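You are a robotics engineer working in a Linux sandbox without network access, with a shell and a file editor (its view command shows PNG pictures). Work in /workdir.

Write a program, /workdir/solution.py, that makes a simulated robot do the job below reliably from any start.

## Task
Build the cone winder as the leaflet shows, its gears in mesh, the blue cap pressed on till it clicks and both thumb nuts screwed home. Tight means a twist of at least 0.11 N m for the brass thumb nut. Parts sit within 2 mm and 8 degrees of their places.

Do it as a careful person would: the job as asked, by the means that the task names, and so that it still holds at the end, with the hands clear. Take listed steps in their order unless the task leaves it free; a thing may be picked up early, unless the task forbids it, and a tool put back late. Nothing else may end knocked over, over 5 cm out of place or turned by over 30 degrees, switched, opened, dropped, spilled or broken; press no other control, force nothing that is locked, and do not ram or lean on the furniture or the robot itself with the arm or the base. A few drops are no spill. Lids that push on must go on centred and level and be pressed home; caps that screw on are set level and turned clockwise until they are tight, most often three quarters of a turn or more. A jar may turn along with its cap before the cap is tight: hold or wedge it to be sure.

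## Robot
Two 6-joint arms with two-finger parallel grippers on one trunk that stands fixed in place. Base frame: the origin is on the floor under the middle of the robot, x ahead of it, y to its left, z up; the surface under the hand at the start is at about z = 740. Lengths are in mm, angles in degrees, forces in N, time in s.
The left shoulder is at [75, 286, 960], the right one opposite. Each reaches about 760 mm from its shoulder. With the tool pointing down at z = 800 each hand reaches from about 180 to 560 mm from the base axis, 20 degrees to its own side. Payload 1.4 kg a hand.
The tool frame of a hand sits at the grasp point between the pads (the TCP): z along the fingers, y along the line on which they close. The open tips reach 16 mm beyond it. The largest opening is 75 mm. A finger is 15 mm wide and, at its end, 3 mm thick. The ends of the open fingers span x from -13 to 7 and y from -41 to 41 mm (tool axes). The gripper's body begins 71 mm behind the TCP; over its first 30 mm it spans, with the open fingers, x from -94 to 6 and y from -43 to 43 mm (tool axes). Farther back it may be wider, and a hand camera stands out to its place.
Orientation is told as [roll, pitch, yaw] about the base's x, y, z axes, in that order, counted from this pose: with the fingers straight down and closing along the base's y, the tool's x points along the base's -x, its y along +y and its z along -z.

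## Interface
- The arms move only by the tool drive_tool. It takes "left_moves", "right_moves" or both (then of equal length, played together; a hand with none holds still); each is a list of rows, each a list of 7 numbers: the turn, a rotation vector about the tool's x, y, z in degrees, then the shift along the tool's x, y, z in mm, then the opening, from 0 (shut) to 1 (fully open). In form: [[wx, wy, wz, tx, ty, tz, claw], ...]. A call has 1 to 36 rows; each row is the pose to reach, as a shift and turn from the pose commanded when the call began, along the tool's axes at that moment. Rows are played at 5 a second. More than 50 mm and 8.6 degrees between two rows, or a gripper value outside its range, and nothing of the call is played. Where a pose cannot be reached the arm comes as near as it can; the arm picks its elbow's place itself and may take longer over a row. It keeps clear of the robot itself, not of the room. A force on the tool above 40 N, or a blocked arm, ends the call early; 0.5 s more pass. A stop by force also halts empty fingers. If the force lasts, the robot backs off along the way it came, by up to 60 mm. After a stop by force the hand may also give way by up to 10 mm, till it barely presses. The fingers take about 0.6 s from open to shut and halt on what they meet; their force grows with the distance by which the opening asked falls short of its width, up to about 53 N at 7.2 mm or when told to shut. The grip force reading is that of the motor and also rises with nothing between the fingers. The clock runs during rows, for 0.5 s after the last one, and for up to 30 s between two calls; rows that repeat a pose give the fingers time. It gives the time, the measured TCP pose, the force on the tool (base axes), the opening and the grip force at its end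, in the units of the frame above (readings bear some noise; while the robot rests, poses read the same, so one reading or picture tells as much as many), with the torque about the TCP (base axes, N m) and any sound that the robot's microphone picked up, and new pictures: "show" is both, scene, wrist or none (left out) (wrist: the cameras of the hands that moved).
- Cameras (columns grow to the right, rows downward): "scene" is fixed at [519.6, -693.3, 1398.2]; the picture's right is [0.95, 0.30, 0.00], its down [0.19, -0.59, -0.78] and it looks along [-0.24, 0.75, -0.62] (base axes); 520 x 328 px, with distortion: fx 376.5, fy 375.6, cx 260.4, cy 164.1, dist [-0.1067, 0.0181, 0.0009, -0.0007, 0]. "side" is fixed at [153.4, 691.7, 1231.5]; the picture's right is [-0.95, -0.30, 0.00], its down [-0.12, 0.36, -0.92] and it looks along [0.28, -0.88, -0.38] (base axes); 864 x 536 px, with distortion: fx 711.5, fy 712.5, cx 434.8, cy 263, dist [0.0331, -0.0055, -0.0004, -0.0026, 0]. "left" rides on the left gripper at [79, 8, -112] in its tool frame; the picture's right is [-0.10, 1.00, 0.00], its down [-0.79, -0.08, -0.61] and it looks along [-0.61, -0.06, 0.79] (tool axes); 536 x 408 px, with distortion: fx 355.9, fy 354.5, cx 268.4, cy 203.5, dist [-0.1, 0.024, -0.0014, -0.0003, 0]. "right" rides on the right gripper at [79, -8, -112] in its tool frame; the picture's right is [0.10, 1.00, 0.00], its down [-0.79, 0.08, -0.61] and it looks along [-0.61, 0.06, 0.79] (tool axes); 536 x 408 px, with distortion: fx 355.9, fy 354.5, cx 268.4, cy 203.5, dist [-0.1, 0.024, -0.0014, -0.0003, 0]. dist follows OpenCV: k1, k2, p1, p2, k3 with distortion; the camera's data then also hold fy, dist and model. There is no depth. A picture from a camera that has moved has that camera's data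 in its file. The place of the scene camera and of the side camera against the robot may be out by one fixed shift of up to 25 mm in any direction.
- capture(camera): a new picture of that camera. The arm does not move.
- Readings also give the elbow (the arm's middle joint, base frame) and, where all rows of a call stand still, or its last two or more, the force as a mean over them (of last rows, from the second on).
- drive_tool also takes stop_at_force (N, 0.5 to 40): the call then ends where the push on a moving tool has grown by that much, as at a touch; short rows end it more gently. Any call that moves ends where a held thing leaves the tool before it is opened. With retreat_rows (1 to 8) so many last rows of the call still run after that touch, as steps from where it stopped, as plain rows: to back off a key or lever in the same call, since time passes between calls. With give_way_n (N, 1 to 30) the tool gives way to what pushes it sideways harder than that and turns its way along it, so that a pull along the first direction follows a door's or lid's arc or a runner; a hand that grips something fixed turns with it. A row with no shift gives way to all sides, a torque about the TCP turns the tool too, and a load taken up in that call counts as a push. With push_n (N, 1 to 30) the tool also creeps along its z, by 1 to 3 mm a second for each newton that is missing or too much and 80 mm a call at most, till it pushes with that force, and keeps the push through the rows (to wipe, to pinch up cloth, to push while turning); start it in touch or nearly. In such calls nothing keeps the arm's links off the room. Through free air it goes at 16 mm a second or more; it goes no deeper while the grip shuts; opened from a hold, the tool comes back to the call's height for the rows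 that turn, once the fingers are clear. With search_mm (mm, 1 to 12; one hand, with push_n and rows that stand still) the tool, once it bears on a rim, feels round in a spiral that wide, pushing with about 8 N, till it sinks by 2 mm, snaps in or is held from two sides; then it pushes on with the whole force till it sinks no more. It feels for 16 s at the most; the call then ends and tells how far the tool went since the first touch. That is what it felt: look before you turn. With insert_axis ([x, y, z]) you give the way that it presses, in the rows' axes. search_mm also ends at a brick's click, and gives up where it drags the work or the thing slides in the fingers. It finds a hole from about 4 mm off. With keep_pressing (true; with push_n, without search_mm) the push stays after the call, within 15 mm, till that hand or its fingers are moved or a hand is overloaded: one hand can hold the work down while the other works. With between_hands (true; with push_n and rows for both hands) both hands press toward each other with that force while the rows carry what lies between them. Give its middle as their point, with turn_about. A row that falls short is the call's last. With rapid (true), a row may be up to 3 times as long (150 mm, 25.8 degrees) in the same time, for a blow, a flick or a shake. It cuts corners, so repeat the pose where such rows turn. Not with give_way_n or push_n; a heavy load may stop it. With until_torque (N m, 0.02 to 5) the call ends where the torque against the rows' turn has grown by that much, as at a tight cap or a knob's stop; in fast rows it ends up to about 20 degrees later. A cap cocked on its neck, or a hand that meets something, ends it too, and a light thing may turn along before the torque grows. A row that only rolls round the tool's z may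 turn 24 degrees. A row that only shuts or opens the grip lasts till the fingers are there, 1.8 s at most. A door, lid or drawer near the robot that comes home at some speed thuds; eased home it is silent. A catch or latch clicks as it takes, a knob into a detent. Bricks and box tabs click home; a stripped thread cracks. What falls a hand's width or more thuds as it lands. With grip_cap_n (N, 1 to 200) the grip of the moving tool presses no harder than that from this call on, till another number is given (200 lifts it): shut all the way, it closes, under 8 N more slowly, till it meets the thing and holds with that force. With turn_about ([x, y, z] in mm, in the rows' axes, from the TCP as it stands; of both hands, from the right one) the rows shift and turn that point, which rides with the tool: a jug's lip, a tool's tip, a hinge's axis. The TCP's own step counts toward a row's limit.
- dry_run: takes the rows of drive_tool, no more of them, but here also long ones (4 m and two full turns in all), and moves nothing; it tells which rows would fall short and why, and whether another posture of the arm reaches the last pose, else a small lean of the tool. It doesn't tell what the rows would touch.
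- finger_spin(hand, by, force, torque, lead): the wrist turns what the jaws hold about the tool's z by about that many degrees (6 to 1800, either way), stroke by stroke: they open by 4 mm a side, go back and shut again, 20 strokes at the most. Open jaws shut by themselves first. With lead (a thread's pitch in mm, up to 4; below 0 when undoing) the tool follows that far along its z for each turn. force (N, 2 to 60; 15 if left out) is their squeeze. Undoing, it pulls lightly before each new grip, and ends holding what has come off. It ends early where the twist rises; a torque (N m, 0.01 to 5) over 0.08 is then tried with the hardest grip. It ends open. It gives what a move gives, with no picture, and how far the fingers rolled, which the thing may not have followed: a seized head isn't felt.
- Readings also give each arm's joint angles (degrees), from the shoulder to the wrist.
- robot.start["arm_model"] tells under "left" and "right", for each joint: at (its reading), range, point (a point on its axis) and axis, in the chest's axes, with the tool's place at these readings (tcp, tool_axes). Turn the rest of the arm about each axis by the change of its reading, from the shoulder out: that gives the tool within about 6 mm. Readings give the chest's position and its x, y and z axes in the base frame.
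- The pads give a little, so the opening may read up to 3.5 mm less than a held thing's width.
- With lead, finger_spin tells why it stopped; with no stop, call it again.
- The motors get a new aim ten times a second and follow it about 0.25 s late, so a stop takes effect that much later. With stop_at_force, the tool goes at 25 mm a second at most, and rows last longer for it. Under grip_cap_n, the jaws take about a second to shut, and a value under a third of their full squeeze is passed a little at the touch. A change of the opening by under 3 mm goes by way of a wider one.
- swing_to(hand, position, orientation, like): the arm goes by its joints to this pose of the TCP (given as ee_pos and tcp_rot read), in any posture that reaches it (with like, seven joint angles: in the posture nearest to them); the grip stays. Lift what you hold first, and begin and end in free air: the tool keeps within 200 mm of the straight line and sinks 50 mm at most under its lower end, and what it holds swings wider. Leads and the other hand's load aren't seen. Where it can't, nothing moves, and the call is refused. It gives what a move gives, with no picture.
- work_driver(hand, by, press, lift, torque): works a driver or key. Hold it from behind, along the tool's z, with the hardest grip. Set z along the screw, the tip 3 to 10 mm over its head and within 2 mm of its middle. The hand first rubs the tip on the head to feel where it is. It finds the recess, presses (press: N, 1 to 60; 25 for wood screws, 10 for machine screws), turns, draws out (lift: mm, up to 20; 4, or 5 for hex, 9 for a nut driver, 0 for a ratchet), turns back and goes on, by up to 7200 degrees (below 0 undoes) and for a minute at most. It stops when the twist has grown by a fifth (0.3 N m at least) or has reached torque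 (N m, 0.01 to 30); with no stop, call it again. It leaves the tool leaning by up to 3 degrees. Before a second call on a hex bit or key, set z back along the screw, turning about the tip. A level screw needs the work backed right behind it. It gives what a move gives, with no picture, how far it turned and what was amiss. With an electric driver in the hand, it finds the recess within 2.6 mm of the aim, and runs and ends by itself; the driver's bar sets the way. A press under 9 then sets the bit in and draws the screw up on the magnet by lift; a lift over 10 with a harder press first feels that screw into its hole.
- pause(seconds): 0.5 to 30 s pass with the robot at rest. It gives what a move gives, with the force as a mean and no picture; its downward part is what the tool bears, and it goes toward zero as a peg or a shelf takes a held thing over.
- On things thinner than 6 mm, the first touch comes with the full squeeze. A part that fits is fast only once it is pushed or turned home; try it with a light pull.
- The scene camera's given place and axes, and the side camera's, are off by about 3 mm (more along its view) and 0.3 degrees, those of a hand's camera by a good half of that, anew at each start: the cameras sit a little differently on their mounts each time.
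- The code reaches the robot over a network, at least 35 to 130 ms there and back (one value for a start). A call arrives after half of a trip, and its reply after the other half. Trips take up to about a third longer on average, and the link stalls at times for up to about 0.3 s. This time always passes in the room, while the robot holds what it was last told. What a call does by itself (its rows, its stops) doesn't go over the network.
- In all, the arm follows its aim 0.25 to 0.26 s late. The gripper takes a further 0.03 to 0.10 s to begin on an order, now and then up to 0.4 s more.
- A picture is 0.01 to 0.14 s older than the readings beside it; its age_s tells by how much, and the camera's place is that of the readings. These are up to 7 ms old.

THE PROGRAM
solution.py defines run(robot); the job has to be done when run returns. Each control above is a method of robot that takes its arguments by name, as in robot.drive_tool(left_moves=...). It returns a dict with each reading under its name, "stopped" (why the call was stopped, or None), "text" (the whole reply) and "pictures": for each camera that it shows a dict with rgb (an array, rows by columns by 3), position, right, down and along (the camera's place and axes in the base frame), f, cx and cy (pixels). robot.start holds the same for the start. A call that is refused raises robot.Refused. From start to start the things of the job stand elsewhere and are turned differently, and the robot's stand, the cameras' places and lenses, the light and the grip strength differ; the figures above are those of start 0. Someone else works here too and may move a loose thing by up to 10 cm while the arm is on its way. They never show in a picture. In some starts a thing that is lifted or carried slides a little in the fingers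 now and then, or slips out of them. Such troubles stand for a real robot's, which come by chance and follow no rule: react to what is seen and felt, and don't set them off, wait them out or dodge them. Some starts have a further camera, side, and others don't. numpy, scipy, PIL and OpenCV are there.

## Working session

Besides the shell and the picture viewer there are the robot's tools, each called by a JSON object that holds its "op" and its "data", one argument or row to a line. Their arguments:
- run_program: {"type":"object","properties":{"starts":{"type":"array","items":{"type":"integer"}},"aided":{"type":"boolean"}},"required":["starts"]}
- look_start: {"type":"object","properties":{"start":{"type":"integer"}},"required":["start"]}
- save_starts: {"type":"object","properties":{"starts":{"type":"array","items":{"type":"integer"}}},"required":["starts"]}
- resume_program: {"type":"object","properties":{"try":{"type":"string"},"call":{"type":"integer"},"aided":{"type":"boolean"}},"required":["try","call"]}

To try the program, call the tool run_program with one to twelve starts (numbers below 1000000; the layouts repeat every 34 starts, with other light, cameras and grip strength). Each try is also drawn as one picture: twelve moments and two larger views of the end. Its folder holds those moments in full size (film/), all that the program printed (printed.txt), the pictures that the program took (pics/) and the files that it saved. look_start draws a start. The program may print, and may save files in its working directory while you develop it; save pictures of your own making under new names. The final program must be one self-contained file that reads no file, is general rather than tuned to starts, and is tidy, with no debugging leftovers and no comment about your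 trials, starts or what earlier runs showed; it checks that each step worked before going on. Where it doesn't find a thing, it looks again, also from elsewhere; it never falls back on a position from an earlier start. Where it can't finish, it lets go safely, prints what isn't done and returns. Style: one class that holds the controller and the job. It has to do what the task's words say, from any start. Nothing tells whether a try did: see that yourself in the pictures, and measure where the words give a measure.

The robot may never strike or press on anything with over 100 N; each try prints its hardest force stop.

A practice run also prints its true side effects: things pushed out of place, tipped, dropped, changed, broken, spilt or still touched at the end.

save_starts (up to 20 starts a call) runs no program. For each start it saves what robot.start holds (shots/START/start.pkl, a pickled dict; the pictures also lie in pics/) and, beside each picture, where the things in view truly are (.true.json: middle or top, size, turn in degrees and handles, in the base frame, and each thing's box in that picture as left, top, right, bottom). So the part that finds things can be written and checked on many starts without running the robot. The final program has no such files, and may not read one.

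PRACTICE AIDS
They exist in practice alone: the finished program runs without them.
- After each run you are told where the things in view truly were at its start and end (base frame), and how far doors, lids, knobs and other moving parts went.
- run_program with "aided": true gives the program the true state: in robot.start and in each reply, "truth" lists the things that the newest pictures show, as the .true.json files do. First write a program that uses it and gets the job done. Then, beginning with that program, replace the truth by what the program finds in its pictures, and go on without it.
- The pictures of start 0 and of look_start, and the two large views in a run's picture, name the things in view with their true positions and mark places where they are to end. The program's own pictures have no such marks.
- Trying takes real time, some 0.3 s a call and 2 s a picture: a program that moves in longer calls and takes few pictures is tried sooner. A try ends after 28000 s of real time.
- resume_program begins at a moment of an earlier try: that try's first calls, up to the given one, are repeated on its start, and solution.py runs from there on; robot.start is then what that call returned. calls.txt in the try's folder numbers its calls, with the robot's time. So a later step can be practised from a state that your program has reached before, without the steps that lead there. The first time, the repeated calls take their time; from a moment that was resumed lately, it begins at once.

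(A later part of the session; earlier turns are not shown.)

{"op": "run_program", "data": {
  "starts": [40,41,42,43,44,45,46,47,48,49,36,39],
  "aided": true
}}

```text
start 40: the program ran to its end; ended at 692 s after 517 calls; force stops 0; side effects: winder guide is still touched; picture: runs/023_start40/film.png
truly, at the start (base frame, mm): large gear wheel middle [494.0, 167.0, 763.0], turned -88.0 degrees; brass gear wheel middle [504.0, -219.0, 749.0], turned -91.0 degrees; small gear wheel middle [389.0, -179.0, 762.0], turned -81.0 degrees; crank handle middle [424.0, 184.0, 766.0], turned -90.0 degrees; cone plate middle [321.0, -121.0, 746.0], turned -94.0 degrees; winding cone middle [262.0, -201.0, 770.0], turned -81.0 degrees; yarn guide middle [424.0, -277.0, 787.0], turned -63.0 degrees; brass thumb nut middle [360.0, 65.0, 747.0], turned -90.0 degrees; brass thumb nut middle [303.0, -47.0, 747.0], turned -99.0 degrees; blue cap middle [369.0, 157.0, 747.0], turned -127.0 degrees; black peg middle [380.0, 265.0, 761.0], turned -90.0 degrees; black peg middle [420.0, 265.0, 761.0], turned -90.0 degrees; black peg middle [380.0, 305.0, 761.0], turned -90.0 degrees; black peg middle [460.0, 265.0, 761.0], turned -90.0 degrees; black peg middle [420.0, 305.0, 761.0], turned -90.0 degrees; black peg middle [380.0, 345.0, 761.0], turned -90.0 degrees
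truly, at the end (base frame, mm): large gear wheel middle [465.0, 26.0, 779.0], turned -90.0 degrees; brass gear wheel middle [465.0, -35.0, 765.0], turned -8.0 degrees; small gear wheel middle [465.0, -72.0, 778.0], turned -67.0 degrees; crank handle middle [465.0, 52.0, 815.0], turned -90.0 degrees; cone plate middle [465.0, -72.0, 796.0], turned -67.0 degrees; winding cone middle [465.0, -72.0, 832.0], turned -13.0 degrees; yarn guide middle [423.0, -113.0, 820.0], turned -90.0 degrees; brass thumb nut middle [465.0, 26.0, 818.0], turned -90.0 degrees; brass thumb nut middle [465.0, -72.0, 878.0], turned -57.0 degrees; blue cap middle [465.0, -35.0, 782.0], turned -128.0 degrees; black peg middle [380.0, 345.0, 761.0], turned -90.0 degrees; black peg middle [380.0, 305.0, 761.0], turned -90.0 degrees; black peg middle [420.0, 345.0, 761.0], turned -90.0 degrees; black peg middle [420.0, 305.0, 761.0], turned -90.0 degrees; black peg middle [380.0, 265.0, 761.0], turned -90.0 degrees; black peg middle [460.0, 345.0, 761.0], turned -90.0 degrees
FAILED yarn guide the yarn guide slid in the fingers

start 41: the program ran to its end; ended at 871 s after 620 calls; force stops 0; side effects: none; picture: runs/023_start41/film.png
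truly, at the start (base frame, mm): large gear wheel middle [495.0, 153.0, 763.0], turned -77.0 degrees; brass gear wheel middle [469.0, -256.0, 749.0], turned -97.0 degrees; small gear wheel middle [462.0, -185.0, 762.0], turned -90.0 degrees; crank handle middle [372.0, 151.0, 766.0], turned -61.0 degrees; cone plate middle [353.0, -79.0, 746.0], turned -102.0 degrees; winding cone middle [395.0, -193.0, 770.0], turned -96.0 degrees; yarn guide middle [352.0, -298.0, 787.0], turned -74.0 degrees; brass thumb nut middle [253.0, -76.0, 747.0], turned -83.0 degrees; brass thumb nut middle [326.0, 72.0, 747.0], turned -68.0 degrees; blue cap middle [275.0, 144.0, 747.0], turned -116.0 degrees; black peg middle [380.0, 265.0, 761.0], turned -90.0 degrees; black peg middle [420.0, 265.0, 761.0], turned -90.0 degrees; black peg middle [380.0, 305.0, 761.0], turned -90.0 degrees; black peg middle [460.0, 265.0, 761.0], turned -90.0 degrees; black peg middle [420.0, 305.0, 761.0], turned -90.0 degrees; black peg middle [500.0, 265.0, 761.0], turned -90.0 degrees
truly, at the end (base frame, mm): large gear wheel middle [465.0, 26.0, 779.0], turned -90.0 degrees; brass gear wheel middle [465.0, -35.0, 765.0], turned -30.0 degrees; small gear wheel middle [465.0, -72.0, 778.0], turned -89.0 degrees; crank handle middle [465.0, 52.0, 815.0], turned -90.0 degrees; cone plate middle [465.0, -72.0, 796.0], turned -89.0 degrees; winding cone middle [464.0, -73.0, 832.0], turned -97.0 degrees; yarn guide middle [423.0, -113.0, 801.0], turned -91.0 degrees; brass thumb nut middle [465.0, -72.0, 878.0], turned -160.0 degrees; brass thumb nut middle [465.0, 26.0, 818.0], turned -68.0 degrees; blue cap middle [501.0, -60.0, 763.0], turned -16.0 degrees; black peg middle [380.0, 345.0,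 761.0], turned -90.0 degrees; black peg middle [380.0, 305.0, 761.0], turned -90.0 degrees; black peg middle [420.0, 345.0, 761.0], turned -90.0 degrees; black peg middle [420.0, 305.0, 761.0], turned -90.0 degrees; black peg middle [380.0, 265.0, 761.0], turned -90.0 degrees; black peg middle [460.0, 345.0, 761.0], turned -90.0 degrees
FAILED yarn guide the yarn guide doesn't sit on its seat

start 42: the program ran to its end; ended at 735 s after 438 calls; force stops 0; side effects: none; picture: runs/023_start42/film.png
truly, at the start (base frame, mm): large gear wheel middle [462.0, 161.0, 763.0], turned -80.0 degrees; brass gear wheel middle [511.0, -196.0, 749.0], turned -119.0 degrees; small gear wheel middle [391.0, -182.0, 762.0], turned -85.0 degrees; crank handle middle [349.0, 192.0, 766.0], turned -100.0 degrees; cone plate middle [317.0, -42.0, 746.0], turned -74.0 degrees; winding cone middle [324.0, -201.0, 770.0], turned -98.0 degrees; yarn guide middle [432.0, -241.0, 787.0], turned -113.0 degrees; brass thumb nut middle [256.0, 57.0, 747.0], turned -60.0 degrees; brass thumb nut middle [328.0, 80.0, 747.0], turned -83.0 degrees; blue cap middle [253.0, 142.0, 747.0], turned -100.0 degrees; black peg middle [380.0, 265.0, 761.0], turned -90.0 degrees; black peg middle [420.0, 265.0, 761.0], turned -90.0 degrees; black peg middle [380.0, 305.0, 761.0], turned -90.0 degrees; black peg middle [460.0, 265.0, 761.0], turned -90.0 degrees; black peg middle [420.0, 305.0, 761.0], turned -90.0 degrees; black peg middle [380.0, 345.0, 761.0], turned -90.0 degrees
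truly, at the end (base frame, mm): large gear wheel middle [465.0, 26.0, 779.0], turned -90.0 degrees; brass gear wheel middle [465.0, -35.0, 765.0], turned -94.0 degrees; small gear wheel middle [465.0, -73.0, 778.0], turned -79.0 degrees; crank handle middle [465.0, 52.0, 815.0], turned -90.0 degrees; cone plate middle [317.0, -42.0, 746.0], turned -74.0 degrees; winding cone middle [324.0, -201.0, 770.0], turned -98.0 degrees; yarn guide middle [432.0, -241.0, 787.0], turned -113.0 degrees; brass thumb nut middle [256.0, 57.0, 747.0], turned -60.0 degrees; brass thumb nut middle [328.0, 80.0, 747.0], turned -83.0 degrees; blue cap middle [428.0, -99.0, 763.0], turned 138.0 degrees; black peg middle [420.0, 265.0, 761.0], turned -90.0 degrees; black peg middle [380.0, 265.0, 761.0], turned -90.0 degrees; black peg middle [460.0, 265.0, 761.0], turned -90.0 degrees; black peg middle [500.0, 265.0, 761.0], turned -90.0 degrees; black peg middle [420.0, 305.0, 761.0], turned -90.0 degrees; black peg middle [380.0, 305.0, 761.0], turned -90.0 degrees
FAILED blue cap the blue cap wasn't found

start 43: the program ran to its end; ended at 509 s after 259 calls; force stops 0; side effects: none; picture: runs/023_start43/film.png
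truly, at the start (base frame, mm): large gear wheel middle [521.0, 173.0, 763.0], turned -71.0 degrees; brass gear wheel middle [501.0, -189.0, 749.0], turned -89.0 degrees; small gear wheel middle [408.0, -204.0, 762.0], turned -84.0 degrees; crank handle middle [377.0, 165.0, 766.0], turned -104.0 degrees; cone plate middle [316.0, -113.0, 746.0], turned -103.0 degrees; winding cone middle [323.0, -249.0, 770.0], turned -100.0 degrees; yarn guide middle [467.0, -287.0, 787.0], turned -113.0 degrees; brass thumb nut middle [343.0, 82.0, 747.0], turned -54.0 degrees; brass thumb nut middle [275.0, -6.0, 747.0], turned -66.0 degrees; blue cap middle [342.0, 17.0, 747.0], turned -62.0 degrees; black peg middle [380.0, 265.0, 761.0], turned -90.0 degrees; black peg middle [420.0, 265.0, 761.0], turned -90.0 degrees; black peg middle [380.0, 305.0, 761.0], turned -90.0 degrees; black peg middle [460.0, 265.0, 761.0], turned -90.0 degrees; black peg middle [420.0, 305.0, 761.0], turned -90.0 degrees; black peg middle [380.0, 345.0, 761.0], turned -90.0 degrees
truly, at the end (base frame, mm): large gear wheel middle [521.0, 173.0, 763.0], turned -71.0 degrees; brass gear wheel middle [501.0, -189.0, 749.0], turned -89.0 degrees; small gear wheel middle [465.0, -73.0, 778.0], turned -82.0 degrees; crank handle middle [377.0, 165.0, 766.0], turned -104.0 degrees; cone plate middle [316.0, -113.0, 746.0], turned -103.0 degrees; winding cone middle [323.0, -249.0, 770.0], turned -100.0 degrees; yarn guide middle [467.0, -287.0, 787.0], turned -113.0 degrees; brass thumb nut middle [343.0, 82.0, 747.0], turned -54.0 degrees; brass thumb nut middle [275.0, -6.0, 747.0], turned -66.0 degrees; blue cap middle [342.0, 17.0, 747.0], turned -62.0 degrees; black peg middle [460.0,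 265.0, 761.0], turned -90.0 degrees; black peg middle [420.0, 265.0, 761.0], turned -90.0 degrees; black peg middle [500.0, 265.0, 761.0], turned -90.0 degrees; black peg middle [380.0, 265.0, 761.0], turned -90.0 degrees; black peg middle [460.0, 305.0, 761.0], turned -90.0 degrees; black peg middle [420.0, 305.0, 761.0], turned -90.0 degrees
FAILED brass gear the brass gear wasn't found

start 44: the program ran to its end; ended at 489 s after 317 calls; force stops 0; side effects: none; picture: runs/023_start44/film.png
truly, at the start (base frame, mm): large gear wheel middle [549.0, 152.0, 763.0], turned -84.0 degrees; brass gear wheel middle [630.0, -225.0, 749.0], turned -63.0 degrees; small gear wheel middle [542.0, -171.0, 762.0], turned -88.0 degrees; crank handle middle [455.0, 149.0, 766.0], turned -92.0 degrees; cone plate middle [374.0, -20.0, 746.0], turned -114.0 degrees; winding cone middle [483.0, -261.0, 770.0], turned -79.0 degrees; yarn guide middle [551.0, -245.0, 787.0], turned -59.0 degrees; brass thumb nut middle [387.0, 86.0, 747.0], turned -102.0 degrees; brass thumb nut middle [451.0, 48.0, 747.0], turned -63.0 degrees; blue cap middle [373.0, 157.0, 747.0], turned -97.0 degrees; black peg middle [480.0, 345.0, 761.0], turned -90.0 degrees; black peg middle [480.0, 305.0, 761.0], turned -90.0 degrees; black peg middle [520.0, 345.0, 761.0], turned -90.0 degrees; black peg middle [480.0, 265.0, 761.0], turned -90.0 degrees; black peg middle [520.0, 305.0, 761.0], turned -90.0 degrees; black peg middle [560.0, 345.0, 761.0], turned -90.0 degrees
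truly, at the end (base frame, mm): large gear wheel middle [565.0, 26.0, 779.0], turned -90.0 degrees; brass gear wheel middle [565.0, -35.0, 765.0], turned -27.0 degrees; small gear wheel middle [565.0, -73.0, 778.0], turned -94.0 degrees; crank handle middle [565.0, 52.0, 815.0], turned -90.0 degrees; cone plate middle [565.0, -73.0, 796.0], turned -94.0 degrees; winding cone middle [565.0, -72.0, 832.0], turned -77.0 degrees; yarn guide middle [523.0, -113.0, 801.0], turned 90.0 degrees; brass thumb nut middle [565.0, 26.0, 818.0], turned -115.0 degrees; brass thumb nut middle [565.0, -73.0, 878.0], turned -62.0 degrees; blue cap middle [565.0, -35.0, 782.0], turned -106.0 degrees; leaflet middle [807.0, -106.0, 873.0], turned -86.0 degrees; black peg middle [480.0, 345.0, 761.0], turned -90.0 degrees; black peg middle [480.0, 305.0, 761.0], turned -90.0 degrees; black peg middle [480.0, 265.0, 761.0], turned -90.0 degrees; black peg middle [520.0, 345.0, 761.0], turned -90.0 degrees; black peg middle [520.0, 305.0, 761.0], turned -90.0 degrees
done 489.0

start 45: the program ran to its end; ended at 580 s after 388 calls; force stops 0; side effects: none; picture: runs/023_start45/film.png
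truly, at the start (base frame, mm): large gear wheel middle [466.0, 109.0, 763.0], turned -84.0 degrees; brass gear wheel middle [527.0, -261.0, 749.0], turned -77.0 degrees; small gear wheel middle [427.0, -257.0, 762.0], turned -104.0 degrees; crank handle middle [379.0, 74.0, 766.0], turned -110.0 degrees; cone plate middle [352.0, -165.0, 746.0], turned -96.0 degrees; winding cone middle [302.0, -237.0, 770.0], turned -60.0 degrees; yarn guide middle [393.0, -313.0, 787.0], turned -80.0 degrees; brass thumb nut middle [311.0, -14.0, 747.0], turned -79.0 degrees; brass thumb nut middle [265.0, -87.0, 747.0], turned -88.0 degrees; blue cap middle [291.0, 65.0, 747.0], turned -114.0 degrees; black peg middle [380.0, 295.0, 761.0], turned -90.0 degrees; black peg middle [380.0, 255.0, 761.0], turned -90.0 degrees; black peg middle [380.0, 215.0, 761.0], turned -90.0 degrees; black peg middle [420.0, 295.0, 761.0], turned -90.0 degrees; black peg middle [420.0, 255.0, 761.0], turned -90.0 degrees; black peg middle [420.0, 215.0, 761.0], turned -90.0 degrees
truly, at the end (base frame, mm): large gear wheel middle [465.0, -24.0, 779.0], turned -90.0 degrees; brass gear wheel middle [465.0, -85.0, 765.0], turned -14.0 degrees; small gear wheel middle [465.0, -122.0, 778.0], turned -112.0 degrees; crank handle middle [465.0, 2.0, 815.0], turned -90.0 degrees; cone plate middle [465.0, -122.0, 796.0], turned -111.0 degrees; winding cone middle [465.0, -123.0, 832.0], turned -60.0 degrees; yarn guide middle [423.0, -163.0, 801.0], turned -90.0 degrees; brass thumb nut middle [465.0, -24.0, 818.0], turned -43.0 degrees; brass thumb nut middle [465.0, -122.0, 878.0], turned -159.0 degrees; blue cap middle [465.0, -85.0, 782.0], turned -42.0 degrees; black peg middle [380.0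, 295.0, 761.0], turned -90.0 degrees; black peg middle [420.0, 295.0, 761.0], turned -90.0 degrees; black peg middle [380.0, 255.0, 761.0], turned -90.0 degrees; leaflet middle [692.0, -117.0, 873.0], turned -92.0 degrees; black peg middle [420.0, 255.0, 761.0], turned -90.0 degrees; black peg middle [460.0, 295.0, 761.0], turned -90.0 degrees
done 579.3

start 46: the program ran to its end; ended at 663 s after 505 calls; force stops 0; side effects: none; picture: runs/023_start46/film.png
truly, at the start (base frame, mm): large gear wheel middle [514.0, 160.0, 763.0], turned -79.0 degrees; brass gear wheel middle [543.0, -211.0, 749.0], turned -99.0 degrees; small gear wheel middle [472.0, -172.0, 762.0], turned -85.0 degrees; crank handle middle [290.0, 82.0, 766.0], turned -86.0 degrees; cone plate middle [314.0, -58.0, 746.0], turned -114.0 degrees; winding cone middle [348.0, -206.0, 770.0], turned -73.0 degrees; yarn guide middle [451.0, -272.0, 787.0], turned -56.0 degrees; brass thumb nut middle [417.0, 64.0, 747.0], turned -94.0 degrees; brass thumb nut middle [399.0, -6.0, 747.0], turned -99.0 degrees; blue cap middle [369.0, 198.0, 747.0], turned -78.0 degrees; black peg middle [430.0, 345.0, 761.0], turned -90.0 degrees; black peg middle [430.0, 305.0, 761.0], turned -90.0 degrees; black peg middle [470.0, 345.0, 761.0], turned -90.0 degrees; black peg middle [430.0, 265.0, 761.0], turned -90.0 degrees; black peg middle [470.0, 305.0, 761.0], turned -90.0 degrees; black peg middle [510.0, 345.0, 761.0], turned -90.0 degrees
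truly, at the end (base frame, mm): large gear wheel middle [515.0, 26.0, 779.0], turned -87.0 degrees; brass gear wheel middle [515.0, -35.0, 765.0], turned -99.0 degrees; small gear wheel middle [515.0, -73.0, 778.0], turned -101.0 degrees; crank handle middle [514.0, 52.0, 815.0], turned -87.0 degrees; cone plate middle [515.0, -73.0, 796.0], turned -11.0 degrees; winding cone middle [515.0, -73.0, 832.0], turned -74.0 degrees; yarn guide middle [473.0, -113.0, 801.0], turned -90.0 degrees; brass thumb nut middle [515.0, 26.0, 818.0], turned -95.0 degrees; brass thumb nut middle [515.0, -73.0, 878.0], turned -101.0 degrees; blue cap middle [515.0, -35.0, 782.0], turned -77.0 degrees; black peg middle [430.0, 345.0, 761.0], turned -90.0 degrees; black peg middle [430.0, 305.0, 761.0], turned -90.0 degrees; black peg middle [470.0, 345.0, 761.0], turned -90.0 degrees; black peg middle [430.0, 265.0, 761.0], turned -90.0 degrees; black peg middle [470.0, 305.0, 761.0], turned -90.0 degrees; leaflet middle [739.0, 31.0, 873.0], turned -76.0 degrees
FAILED yarn guide the yarn guide doesn't sit on its seat

start 47: the program ran to its end; ended at 539 s after 374 calls; force stops 0; side effects: none; picture: runs/023_start47/film.png
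truly, at the start (base frame, mm): large gear wheel middle [461.0, 158.0, 763.0], turned -85.0 degrees; brass gear wheel middle [519.0, -239.0, 749.0], turned -61.0 degrees; small gear wheel middle [450.0, -239.0, 762.0], turned -78.0 degrees; crank handle middle [347.0, 188.0, 766.0], turned -92.0 degrees; cone plate middle [311.0, -104.0, 746.0], turned -75.0 degrees; winding cone middle [324.0, -206.0, 770.0], turned -112.0 degrees; yarn guide middle [266.0, -191.0, 787.0], turned -104.0 degrees; brass thumb nut middle [295.0, 43.0, 747.0], turned -124.0 degrees; brass thumb nut middle [366.0, 58.0, 747.0], turned -67.0 degrees; blue cap middle [235.0, 127.0, 747.0], turned -113.0 degrees; black peg middle [380.0, 265.0, 761.0], turned -90.0 degrees; black peg middle [420.0, 265.0, 761.0], turned -90.0 degrees; black peg middle [380.0, 305.0, 761.0], turned -90.0 degrees; black peg middle [460.0, 265.0, 761.0], turned -90.0 degrees; black peg middle [420.0, 305.0, 761.0], turned -90.0 degrees; black peg middle [380.0, 345.0, 761.0], turned -90.0 degrees
truly, at the end (base frame, mm): large gear wheel middle [465.0, 26.0, 779.0], turned -90.0 degrees; brass gear wheel middle [465.0, -35.0, 765.0], turned 10.0 degrees; small gear wheel middle [465.0, -73.0, 778.0], turned -64.0 degrees; crank handle middle [466.0, 52.0, 815.0], turned -90.0 degrees; cone plate middle [465.0, -72.0, 796.0], turned -64.0 degrees; winding cone middle [464.0, -73.0, 832.0], turned -111.0 degrees; yarn guide middle [423.0, -113.0, 801.0], turned 89.0 degrees; brass thumb nut middle [465.0, -72.0, 878.0], turned -81.0 degrees; brass thumb nut middle [465.0, 26.0, 818.0], turned -68.0 degrees; blue cap middle [465.0, -35.0, 782.0], turned -82.0 degrees; black peg middle [380.0, 305.0,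 761.0], turned -90.0 degrees; black peg middle [380.0, 265.0, 761.0], turned -90.0 degrees; black peg middle [420.0, 305.0, 761.0], turned -90.0 degrees; leaflet middle [703.0, -114.0, 873.0], turned -91.0 degrees; black peg middle [420.0, 265.0, 761.0], turned -90.0 degrees; black peg middle [460.0, 305.0, 761.0], turned -90.0 degrees
done 539.1

start 48: the program ran to its end; ended at 578 s after 420 calls; force stops 0; side effects: none; picture: runs/023_start48/film.png
truly, at the start (base frame, mm): large gear wheel middle [514.0, 172.0, 763.0], turned -107.0 degrees; brass gear wheel middle [516.0, -176.0, 749.0], turned -86.0 degrees; small gear wheel middle [430.0, -208.0, 762.0], turned -104.0 degrees; crank handle middle [420.0, 184.0, 766.0], turned -109.0 degrees; cone plate middle [291.0, -122.0, 746.0], turned -87.0 degrees; winding cone middle [339.0, -202.0, 770.0], turned -116.0 degrees; yarn guide middle [488.0, -264.0, 787.0], turned -56.0 degrees; brass thumb nut middle [251.0, 27.0, 747.0], turned -53.0 degrees; brass thumb nut middle [332.0, -22.0, 747.0], turned -88.0 degrees; blue cap middle [336.0, 99.0, 747.0], turned -105.0 degrees; black peg middle [380.0, 265.0, 761.0], turned -90.0 degrees; black peg middle [420.0, 265.0, 761.0], turned -90.0 degrees; black peg middle [380.0, 305.0, 761.0], turned -90.0 degrees; black peg middle [460.0, 265.0, 761.0], turned -90.0 degrees; black peg middle [420.0, 305.0, 761.0], turned -90.0 degrees; black peg middle [380.0, 345.0, 761.0], turned -90.0 degrees
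truly, at the end (base frame, mm): large gear wheel middle [465.0, 26.0, 779.0], turned -90.0 degrees; brass gear wheel middle [465.0, -35.0, 765.0], turned -6.0 degrees; small gear wheel middle [465.0, -72.0, 778.0], turned -100.0 degrees; crank handle middle [464.0, 52.0, 815.0], turned -90.0 degrees; cone plate middle [464.0, -73.0, 796.0], turned 170.0 degrees; winding cone middle [464.0, -72.0, 832.0], turned -116.0 degrees; yarn guide middle [423.0, -113.0, 801.0], turned -90.0 degrees; brass thumb nut middle [465.0, -72.0, 878.0], turned -124.0 degrees; brass thumb nut middle [465.0, 26.0, 818.0], turned -87.0 degrees; blue cap middle [465.0, -35.0, 782.0], turned -51.0 degrees; black peg middle [380.0, 345.0, 761.0], turned -90.0 degrees; black peg middle [380.0, 305.0, 761.0], turned -90.0 degrees; black peg middle [420.0, 345.0, 761.0], turned -90.0 degrees; black peg middle [420.0, 305.0, 761.0], turned -90.0 degrees; black peg middle [380.0, 265.0, 761.0], turned -90.0 degrees; black peg middle [460.0, 345.0, 761.0], turned -90.0 degrees
FAILED yarn guide the yarn guide doesn't sit on its seat

start 49: the program ran to its end; ended at 539 s after 282 calls; force stops 0; side effects: none; picture: runs/023_start49/film.png
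truly, at the start (base frame, mm): large gear wheel middle [533.0, 177.0, 763.0], turned -100.0 degrees; brass gear wheel middle [554.0, -192.0, 749.0], turned -105.0 degrees; small gear wheel middle [446.0, -177.0, 762.0], turned -69.0 degrees; crank handle middle [401.0, 183.0, 766.0], turned -109.0 degrees; cone plate middle [336.0, -91.0, 746.0], turned -115.0 degrees; winding cone middle [362.0, -208.0, 770.0], turned -124.0 degrees; yarn guide middle [535.0, -295.0, 787.0], turned -120.0 degrees; brass thumb nut middle [300.0, -2.0, 747.0], turned -95.0 degrees; brass thumb nut middle [328.0, 43.0, 747.0], turned -93.0 degrees; blue cap middle [423.0, 100.0, 747.0], turned -109.0 degrees; black peg middle [430.0, 345.0, 761.0], turned -90.0 degrees; black peg middle [430.0, 305.0, 761.0], turned -90.0 degrees; black peg middle [470.0, 345.0, 761.0], turned -90.0 degrees; black peg middle [430.0, 265.0, 761.0], turned -90.0 degrees; black peg middle [470.0, 305.0, 761.0], turned -90.0 degrees; black peg middle [510.0, 345.0, 761.0], turned -90.0 degrees
truly, at the end (base frame, mm): large gear wheel middle [515.0, 26.0, 779.0], turned -91.0 degrees; brass gear wheel middle [515.0, -35.0, 765.0], turned -107.0 degrees; small gear wheel middle [515.0, -72.0, 778.0], turned -69.0 degrees; crank handle middle [516.0, 52.0, 815.0], turned -91.0 degrees; cone plate middle [336.0, -91.0, 746.0], turned -115.0 degrees; winding cone middle [362.0, -208.0, 770.0], turned -124.0 degrees; yarn guide middle [535.0, -295.0, 787.0], turned -120.0 degrees; brass thumb nut middle [300.0, -2.0, 747.0], turned -95.0 degrees; brass thumb nut middle [328.0, 43.0, 747.0], turned -93.0 degrees; blue cap middle [423.0, 100.0, 747.0], turned -109.0 degrees; black peg middle [430.0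, 265.0, 761.0], turned -90.0 degrees; black peg middle [470.0, 265.0, 761.0], turned -90.0 degrees; black peg middle [510.0, 265.0, 761.0], turned -90.0 degrees; black peg middle [430.0, 305.0, 761.0], turned -90.0 degrees; black peg middle [470.0, 305.0, 761.0], turned -90.0 degrees; black peg middle [550.0, 265.0, 761.0], turned -90.0 degrees
FAILED crank no hand can take the crank to its place

start 36: the program ran to its end; ended at 441 s after 303 calls; force stops 0; side effects: none; picture: runs/023_start36/film.png
truly, at the start (base frame, mm): large gear wheel middle [607.0, 62.0, 763.0], turned -77.0 degrees; brass gear wheel middle [621.0, -326.0, 749.0], turned -95.0 degrees; small gear wheel middle [485.0, -285.0, 762.0], turned -65.0 degrees; crank handle middle [493.0, 86.0, 766.0], turned -95.0 degrees; cone plate middle [440.0, -183.0, 746.0], turned -101.0 degrees; winding cone middle [478.0, -356.0, 770.0], turned -66.0 degrees; yarn guide middle [369.0, -233.0, 787.0], turned -95.0 degrees; brass thumb nut middle [403.0, -26.0, 747.0], turned -115.0 degrees; brass thumb nut middle [390.0, -121.0, 747.0], turned -97.0 degrees; blue cap middle [346.0, 25.0, 747.0], turned -122.0 degrees; black peg middle [480.0, 245.0, 761.0], turned -90.0 degrees; black peg middle [480.0, 205.0, 761.0], turned -90.0 degrees; black peg middle [520.0, 245.0, 761.0], turned -90.0 degrees; black peg middle [520.0, 205.0, 761.0], turned -90.0 degrees; black peg middle [480.0, 165.0, 761.0], turned -90.0 degrees; black peg middle [560.0, 245.0, 761.0], turned -90.0 degrees
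truly, at the end (base frame, mm): large gear wheel middle [565.0, -74.0, 779.0], turned -86.0 degrees; brass gear wheel middle [565.0, -135.0, 765.0], turned -61.0 degrees; small gear wheel middle [565.0, -173.0, 778.0], turned -69.0 degrees; crank handle middle [563.0, -48.0, 815.0], turned -86.0 degrees; cone plate middle [565.0, -173.0, 796.0], turned -70.0 degrees; winding cone middle [564.0, -173.0, 832.0], turned -66.0 degrees; yarn guide middle [523.0, -213.0, 801.0], turned 90.0 degrees; brass thumb nut middle [565.0, -74.0, 818.0], turned -107.0 degrees; brass thumb nut middle [565.0, -173.0, 878.0], turned -98.0 degrees; blue cap middle [565.0, -135.0, 782.0], turned -128.0 degrees; black peg middle [480.0, 245.0, 761.0], turned -90.0 degrees; black peg middle [480.0, 205.0, 761.0], turned -90.0 degrees; black peg middle [520.0, 245.0, 761.0], turned -90.0 degrees; leaflet middle [814.0, -69.0, 873.0], turned -95.0 degrees; black peg middle [520.0, 205.0, 761.0], turned -90.0 degrees; black peg middle [480.0, 165.0, 761.0], turned -90.0 degrees
done 440.6

start 39: the program ran to its end; ended at 460 s after 302 calls; force stops 0; side effects: none; picture: runs/023_start39/film.png
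truly, at the start (base frame, mm): large gear wheel middle [503.0, 167.0, 763.0], turned -107.0 degrees; brass gear wheel middle [506.0, -242.0, 749.0], turned -66.0 degrees; small gear wheel middle [501.0, -172.0, 762.0], turned -96.0 degrees; crank handle middle [371.0, 159.0, 766.0], turned -106.0 degrees; cone plate middle [328.0, -100.0, 746.0], turned -85.0 degrees; winding cone middle [428.0, -238.0, 770.0], turned -85.0 degrees; yarn guide middle [264.0, -193.0, 787.0], turned -107.0 degrees; brass thumb nut middle [259.0, -47.0, 747.0], turned -103.0 degrees; brass thumb nut middle [346.0, 67.0, 747.0], turned -102.0 degrees; blue cap middle [308.0, 146.0, 747.0], turned -66.0 degrees; black peg middle [380.0, 265.0, 761.0], turned -90.0 degrees; black peg middle [420.0, 265.0, 761.0], turned -90.0 degrees; black peg middle [380.0, 305.0, 761.0], turned -90.0 degrees; black peg middle [460.0, 265.0, 761.0], turned -90.0 degrees; black peg middle [420.0, 305.0, 761.0], turned -90.0 degrees; black peg middle [380.0, 345.0, 761.0], turned -90.0 degrees
truly, at the end (base frame, mm): large gear wheel middle [465.0, 26.0, 779.0], turned -90.0 degrees; brass gear wheel middle [465.0, -35.0, 765.0], turned 13.0 degrees; small gear wheel middle [465.0, -72.0, 778.0], turned -97.0 degrees; crank handle middle [466.0, 52.0, 815.0], turned -90.0 degrees; cone plate middle [465.0, -72.0, 796.0], turned -7.0 degrees; winding cone middle [465.0, -73.0, 832.0], turned -86.0 degrees; yarn guide middle [423.0, -113.0, 801.0], turned 89.0 degrees; brass thumb nut middle [465.0, -72.0, 878.0], turned -168.0 degrees; brass thumb nut middle [465.0, 26.0, 818.0], turned -113.0 degrees; blue cap middle [465.0, -34.0, 784.0], turned -19.0 degrees; black peg middle [380.0, 345.0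, 761.0], turned -90.0 degrees; black peg middle [380.0, 305.0, 761.0], turned -90.0 degrees; black peg middle [420.0, 345.0, 761.0], turned -90.0 degrees; black peg middle [380.0, 265.0, 761.0], turned -90.0 degrees; black peg middle [420.0, 305.0, 761.0], turned -90.0 degrees; black peg middle [460.0, 345.0, 761.0], turned -90.0 degrees
done 460.2
```

```bash
cd /workdir/dev; python brief.py
```

```text
023_start36 441/723 small:r30 x (.56 0.7) brass:r40  (.10 3.)r40 x (.63 0.7) large:l40 x (.69 -0.3) crank:l35 xxx (.23 -0.4) (.38 0.5) cap:r30 x (.54 -1.2) plate:r30 x (.55 -0.3) cone:r25 x (.56 0.9) n.crank:r30 x (.55 0.5) n.cone:r30 r30 x (.58 -0.) guide:r0 xx (.54 2.8)r35 x (.55 0.8)
    [36 81/230] TROUBLE the brass gear isn't where it was
    [136 215/414] TROUBLE the crank doesn't sit on its seat
    [279 406/678] TROUBLE the yarn guide doesn't sit on its seat
023_start39 460/753 small:r15 x (.63 1.8) brass:r10 x (.68 1.6) large:l20 l20 x (.71 1.) crank:l15 xxx (.36 1.5) cap:r15 x (.49 0.3) plate:r25 xo (.65 0.5) cone:r15 x (.63 1.1) n.crank:l20 x (.62 0.9) n.cone:r15 x (.61 1.) guide:r0 r0 xx (.55 2.9)r30 x (.45 0.8)
    [150 241/446]   ROBOT ['heard: pop']
    [248 385/652] TROUBLE the yarn guide slid in the fingers
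    [248 385/652] set down [ 271.3 -195.3] 0.00
    [277 425/707] TROUBLE the yarn guide doesn't sit on its seat
023_start40 692/1053 small:r15 r15 xx (.59 2.5)r45 x (.52 0.2) brass:r10 x (.60 1.7) large:l15 x (.73 1.5) crank:l10 x (.35 1.2) (.42 1.4) cap:l35 xxxxxxxx (.56 -1.3) plate:r25 x (.57 0.8) cone:r15 x (.59 2.2) n.crank:l15 x (.60 1.1) n.cone:r15 x (.60 1.) guide:r0 xx (.44 5.9)r0 xxxx (.45 6.2)r0 r0 x (.45 3.1)r0 x (.50 3.3)r0 xxxxx (.47 3.5)r0 x (.45 3.4)r0 
    [24 64/212] TROUBLE the small gear can't be made out in the fingers
    [24 64/212] set down [ 456. -181.] 3.50
    [57 109/281] TROUBLE the small gear doesn't sit on its seat
    [162 250/478] TROUBLE the crank doesn't sit on its seat
    [336 481/789] TROUBLE the yarn guide doesn't sit on its seat
    [377 529/850] TROUBLE the yarn guide doesn't sit on its seat
    [388 541/865] TROUBLE the yarn guide slid in the fingers
    [388 541/865] set down [ 431. -181.] 2.07
    [413 572/902] TROUBLE the yarn guide doesn't sit on its seat
    [438 601/939] TROUBLE the yarn guide doesn't sit on its seat
    [483 652/1004] TROUBLE the yarn guide doesn't sit on its seat
    [506 679/1038] TROUBLE the yarn guide doesn't sit on its seat
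    [517 692/1053] TROUBLE the yarn guide slid in the fingers
    [517 692/1053] FAILED yarn guide the yarn guide slid in the fingers
023_start41 871/1207 small:r15 x (.64 2.3)r45 x (.58 0.4) brass:r10 x (.62 2.9)r10 x (.70 1.6) large:l15 x (.73 0.8) crank:l10 xx (.32 0.4) (.47 1.4) cap:r15 x (.25 3.9) (.26 7.2) (.33 3.5) (.33 4.) (.31 3.5) (.34 3.9) (.38 -1.9) plate:r25 xx (.56 0.6) cone:r15 x (.59 1.) n.crank:l10 x (.69 1.9) n.cone:r15 x (.64 0.3) guide:r0 x (.50 2.5)r0 x (.49 2.4)r0 x (.52 2.4)r0 x (.50 2.5)r0 x (.52 2.6)r0 x (.51 2.5)r0 x (.53 2.4)r0 x (.51 2.6)
    [35 79/220] TROUBLE the small gear doesn't sit on its seat
    [81 144/308] TROUBLE the brass gear doesn't sit on its seat
    [163 242/445] TROUBLE the crank doesn't sit on its seat
    [193 285/500] TROUBLE the blue cap doesn't sit on its seat
    [222 332/552] TROUBLE the blue cap wasn't found
    [252 381/608] TROUBLE the blue cap wasn't found
    [282 430/663] TROUBLE the blue cap wasn't found
    [312 479/715] TROUBLE the blue cap wasn't found
    [342 529/768] TROUBLE the blue cap wasn't found
    [459 689/974] TROUBLE the yarn guide doesn't sit on its seat
    [482 715/1004] TROUBLE the yarn guide doesn't sit on its seat
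    [505 741/1039] TROUBLE the yarn guide doesn't sit on its seat
    [528 767/1073] TROUBLE the yarn guide doesn't sit on its seat
    [551 793/1105] TROUBLE the yarn guide doesn't sit on its seat
023_start42 735/965 small:r15 x (.66 2.3)r45 x (.61 0.4) brass:r10 x (.62 2.6)r10 x (.62 2.6)r10 x (.63 1.6) large:l15 x (.73 1.2) crank:l10 x (.29 0.9) (.42 1.1) cap:r10 x (.30 0.9) (.29 3.4) (.29 3.9)r40  (.24 4.1) (.31 -1.9) (.30 -1.9) (.31 -1.8) (.28 4.)
    [48 110/249] TROUBLE the small gear doesn't sit on its seat
    [98 185/347] TROUBLE the brass gear doesn't sit on its seat
    [121 213/386] TROUBLE the brass gear doesn't sit on its seat
    [196 314/516] TROUBLE the crank doesn't sit on its seat
    [227 363/573] TROUBLE the blue cap doesn't sit on its seat
    [256 411/629] TROUBLE the blue cap wasn't found
    [289 473/695] TROUBLE the blue cap isn't where it was
    [290 475/697]   ROBOT ["right hand out of reach, approached as far as the arm can: row 1 (row 1: the arm can't take that pose from
    [318 523/749] TROUBLE the blue cap wasn't found
    [348 576/803] TROUBLE the blue cap wasn't found
    [378 629/855] TROUBLE the blue cap wasn't found
    [408 682/910] TROUBLE the blue cap wasn't found
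    [438 735/965] TROUBLE the blue cap wasn't found
    [438 735/965] FAILED blue cap the blue cap wasn't found
023_start43 509/739 small:r15 x (.59 1.1) brass: (.10 2.4) (.10 7.3) (.13 10.4) (.13 10.3) (.12 10.) (.14 10.3) (.13 10.1) (.13 10.2)
    [50 112/253]   ROBOT ['stopped in row 6 (right hand): the arm was blocked (hand on something outside); the commanded pose is now t
    [50 112/253] TROUBLE the right hand was held up
    [79 164/321] TROUBLE the brass gear wasn't found
    [109 221/392] TROUBLE the brass gear wasn't found
    [139 279/463] TROUBLE the brass gear wasn't found
    [169 337/529] TROUBLE the brass gear wasn't found
    [199 395/603] TROUBLE the brass gear wasn't found
    [229 452/672] TROUBLE the brass gear wasn't found
    [259 509/739] TROUBLE the brass gear wasn't found
    [259 509/739] FAILED brass gear the brass gear wasn't found
023_start44 489/779 small:r30 x (.60 0.8) brass:r40 x (.64 0.7) large:l35 x (.68 0.7) crank:l30  (.22 4.)l30 xx (.34 0.9) (.37 1.8) cap:r35 r35 xo (.54 -1.3) plate:r30 xo (.56 -0.1) cone:r30 x (.67 1.) n.crank:l35 x (.60 -0.2) n.cone:r30 x (.60 -0.3) guide:r30 xxxxxx (.63 0.4)
    [104 185/374] TROUBLE the crank isn't where it was
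    [143 244/452] TROUBLE the crank doesn't sit on its seat
023_start45 579/873 small:r15 x (.52 1.1) brass:r10  (.09 -0.6)r5 x (.58 1.2) large:l25 x (.74 0.8) crank:l20 xx (.35 1.8) (.36 0.8) cap:r5 x (.42 1.2) plate:r25 x (.52 0.1) cone:r5 x (.59 2.2)r10 x (.56 1.) n.crank:r15 x (.56 1.1) n.cone:r10 x (.64 0.8) guide:r0 x (.47 3.1)r0 r0 x (.47 2.4)r0 r0 x (.47 2.9)r0 r0 x (.46 0.4)
    [33 84/227] TROUBLE the brass gear isn't where it was
    [127 220/413] TROUBLE the crank doesn't sit on its seat
    [199 325/548] TROUBLE the cone doesn't sit on its seat
    [280 440/708] TROUBLE the yarn guide doesn't sit on its seat
    [291 453/725] TROUBLE the yarn guide slid in the fingers
    [291 453/726] set down [ 377.7 -176.8] 1.72
    [315 485/765] TROUBLE the yarn guide doesn't sit on its seat
    [327 501/783] TROUBLE the yarn guide slid in the fingers
    [327 501/783] set down [ 377.7 -176.8] 1.74
    [353 535/822] TROUBLE the yarn guide doesn't sit on its seat
    [364 548/838] TROUBLE the yarn guide slid in the fingers
    [364 548/838] set down [ 377.7 -176.8] 1.72
023_start46 663/1016 small:r25 x (.60 1.1) brass:r40 x (.65 0.7) large:l25 x (.68 1.) crank:l15 xxx (.36 -0.3) cap:l35 xxxxxxxxxxxxr35 xx (.61 -1.4) plate:r30 x (.63 -0.1) cone:r25 x (.64 1.7) n.crank:l25 x (.51 0.2) n.cone:r25 x (.61 0.1) guide:r0 x (.57 2.9)r0 x (.54 3.3)r0 x (.56 3.)r0 x (.55 3.)r0 x (.55 3.)r0 x (.55 2.9)r0 r0 x (.57 3.)
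    [204 286/511] TROUBLE the blue cap didn't find its place
    [204 286/511] set down [434.7 -46.2] 5.54
    [350 483/788] TROUBLE the yarn guide doesn't sit on its seat
    [373 509/823] TROUBLE the yarn guide doesn't sit on its seat
    [396 536/856] TROUBLE the yarn guide doesn't sit on its seat
    [419 562/890] TROUBLE the yarn guide doesn't sit on its seat
    [445 591/925] TROUBLE the yarn guide doesn't sit on its seat
    [468 617/957] TROUBLE the yarn guide doesn't sit on its seat
    [480 631/973] TROUBLE the yarn guide slid in the fingers
    [480 631/974] set down [ 434.7 -121.2] 1.89
    [505 663/1016] TROUBLE the yarn guide doesn't sit on its seat
    [505 663/1016] FAILED yarn guide the yarn guide doesn't sit on its seat
023_start47 539/869 small:r20 x (.64 1.) brass:r10 x (.67 1.2) large:l15 x (.72 0.7) crank:l10  (.18 10.3)l5 x (.48 0.6) cap:r10 r10 r10 r10 r15 x (.47 -0.6) plate:r25 x (.59 0.3) cone:r20 x (.61 1.2) n.crank:l15 x (.62 0.5) n.cone:r15 x (.69 0.8) guide:r0 x (.56 2.8)r0 xxx (.58 3.)r0 x (.58 0.8)
    [95 167/358] TROUBLE the crank isn't where it was
    [141 241/455] TROUBLE the blue cap isn't between the fingers
    [149 251/467] TROUBLE the blue cap isn't between the fingers
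    [163 265/486] TROUBLE the blue cap slid in the fingers
    [163 265/486] set down [263.  120.5] 0.74
    [179 282/511] TROUBLE the blue cap slid in the fingers
    [179 282/511] set down [288.  120.5] 0.90
    [317 474/786] TROUBLE the yarn guide doesn't sit on its seat
    [350 512/836] TROUBLE the yarn guide doesn't sit on its seat
023_start48 578/898 small:r15  (.12 7.8)r15 x (.67 2.) brass:r10 x (.66 1.7) large:l15 l15 xxo (.71 1.3) crank:l10 x (.36 1.6) cap:r10 x (.59 0.4) plate:r25 x (.60 0.3) cone:r15 x (.68 1.2) n.crank:l15 x (.55 0.3) n.cone:r15 x (.61 -0.3) guide:r0 x (.57 3.1)r0 x (.59 2.9)r0 x (.59 3.)r0 x (.60 3.1)r0 x (.59 3.1)r0 x (.60 2.8)r0 x (.59 3.2)r0 x (.59 3.1)
    [13 49/147] TROUBLE the small gear isn't where it was
    [259 394/661] TROUBLE the yarn guide doesn't sit on its seat
    [282 420/696] TROUBLE the yarn guide doesn't sit on its seat
    [305 446/732] TROUBLE the yarn guide doesn't sit on its seat
    [328 473/766] TROUBLE the yarn guide doesn't sit on its seat
    [351 499/800] TROUBLE the yarn guide doesn't sit on its seat
    [374 525/833] TROUBLE the yarn guide doesn't sit on its seat
    [397 552/865] TROUBLE the yarn guide doesn't sit on its seat
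    [420 578/898] TROUBLE the yarn guide doesn't sit on its seat
    [420 578/898] FAILED yarn guide the yarn guide doesn't sit on its seat
023_start49 539/863 small:r25 x (.59 0.9) brass:r15 r15 l35 l35 x (.65 1.1) large:l25 l25 x (.71 1.) crank:l15  (.17 4.1)l20 xxxxx (.34 1.7) (.28 0.8)l20  (.28 0.9)l25  (.27 0.7)r40 r40 r40 r40 
    [48 92/239] TROUBLE the brass gear slid in the fingers
    [48 92/239] set down [ 543.4 -192.9] 0.00
    [64 112/277] TROUBLE the brass gear can't be made out in the fingers
    [64 112/277] set down [392.4 -27.4] 4.01
    [121 195/391]   ROBOT ['stopped in row 5 (left hand): the held thing left the tool; the commanded pose is now the measured one']
    [121 195/391] TROUBLE the left hand was held up
    [127 207/405] TROUBLE the crank isn't where it was
    [184 291/524] TROUBLE the crank doesn't sit on its seat
    [216 375/648] TROUBLE the crank isn't where it was
    [246 451/755] TROUBLE the crank isn't where it was
    [276 527/851] TROUBLE no hand can take the crank to its place
    [278 532/857] TROUBLE no hand can take the crank to its place
    [280 536/860] TROUBLE no hand can take the crank to its place
    [282 539/863] TROUBLE no hand can take the crank to its place
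```

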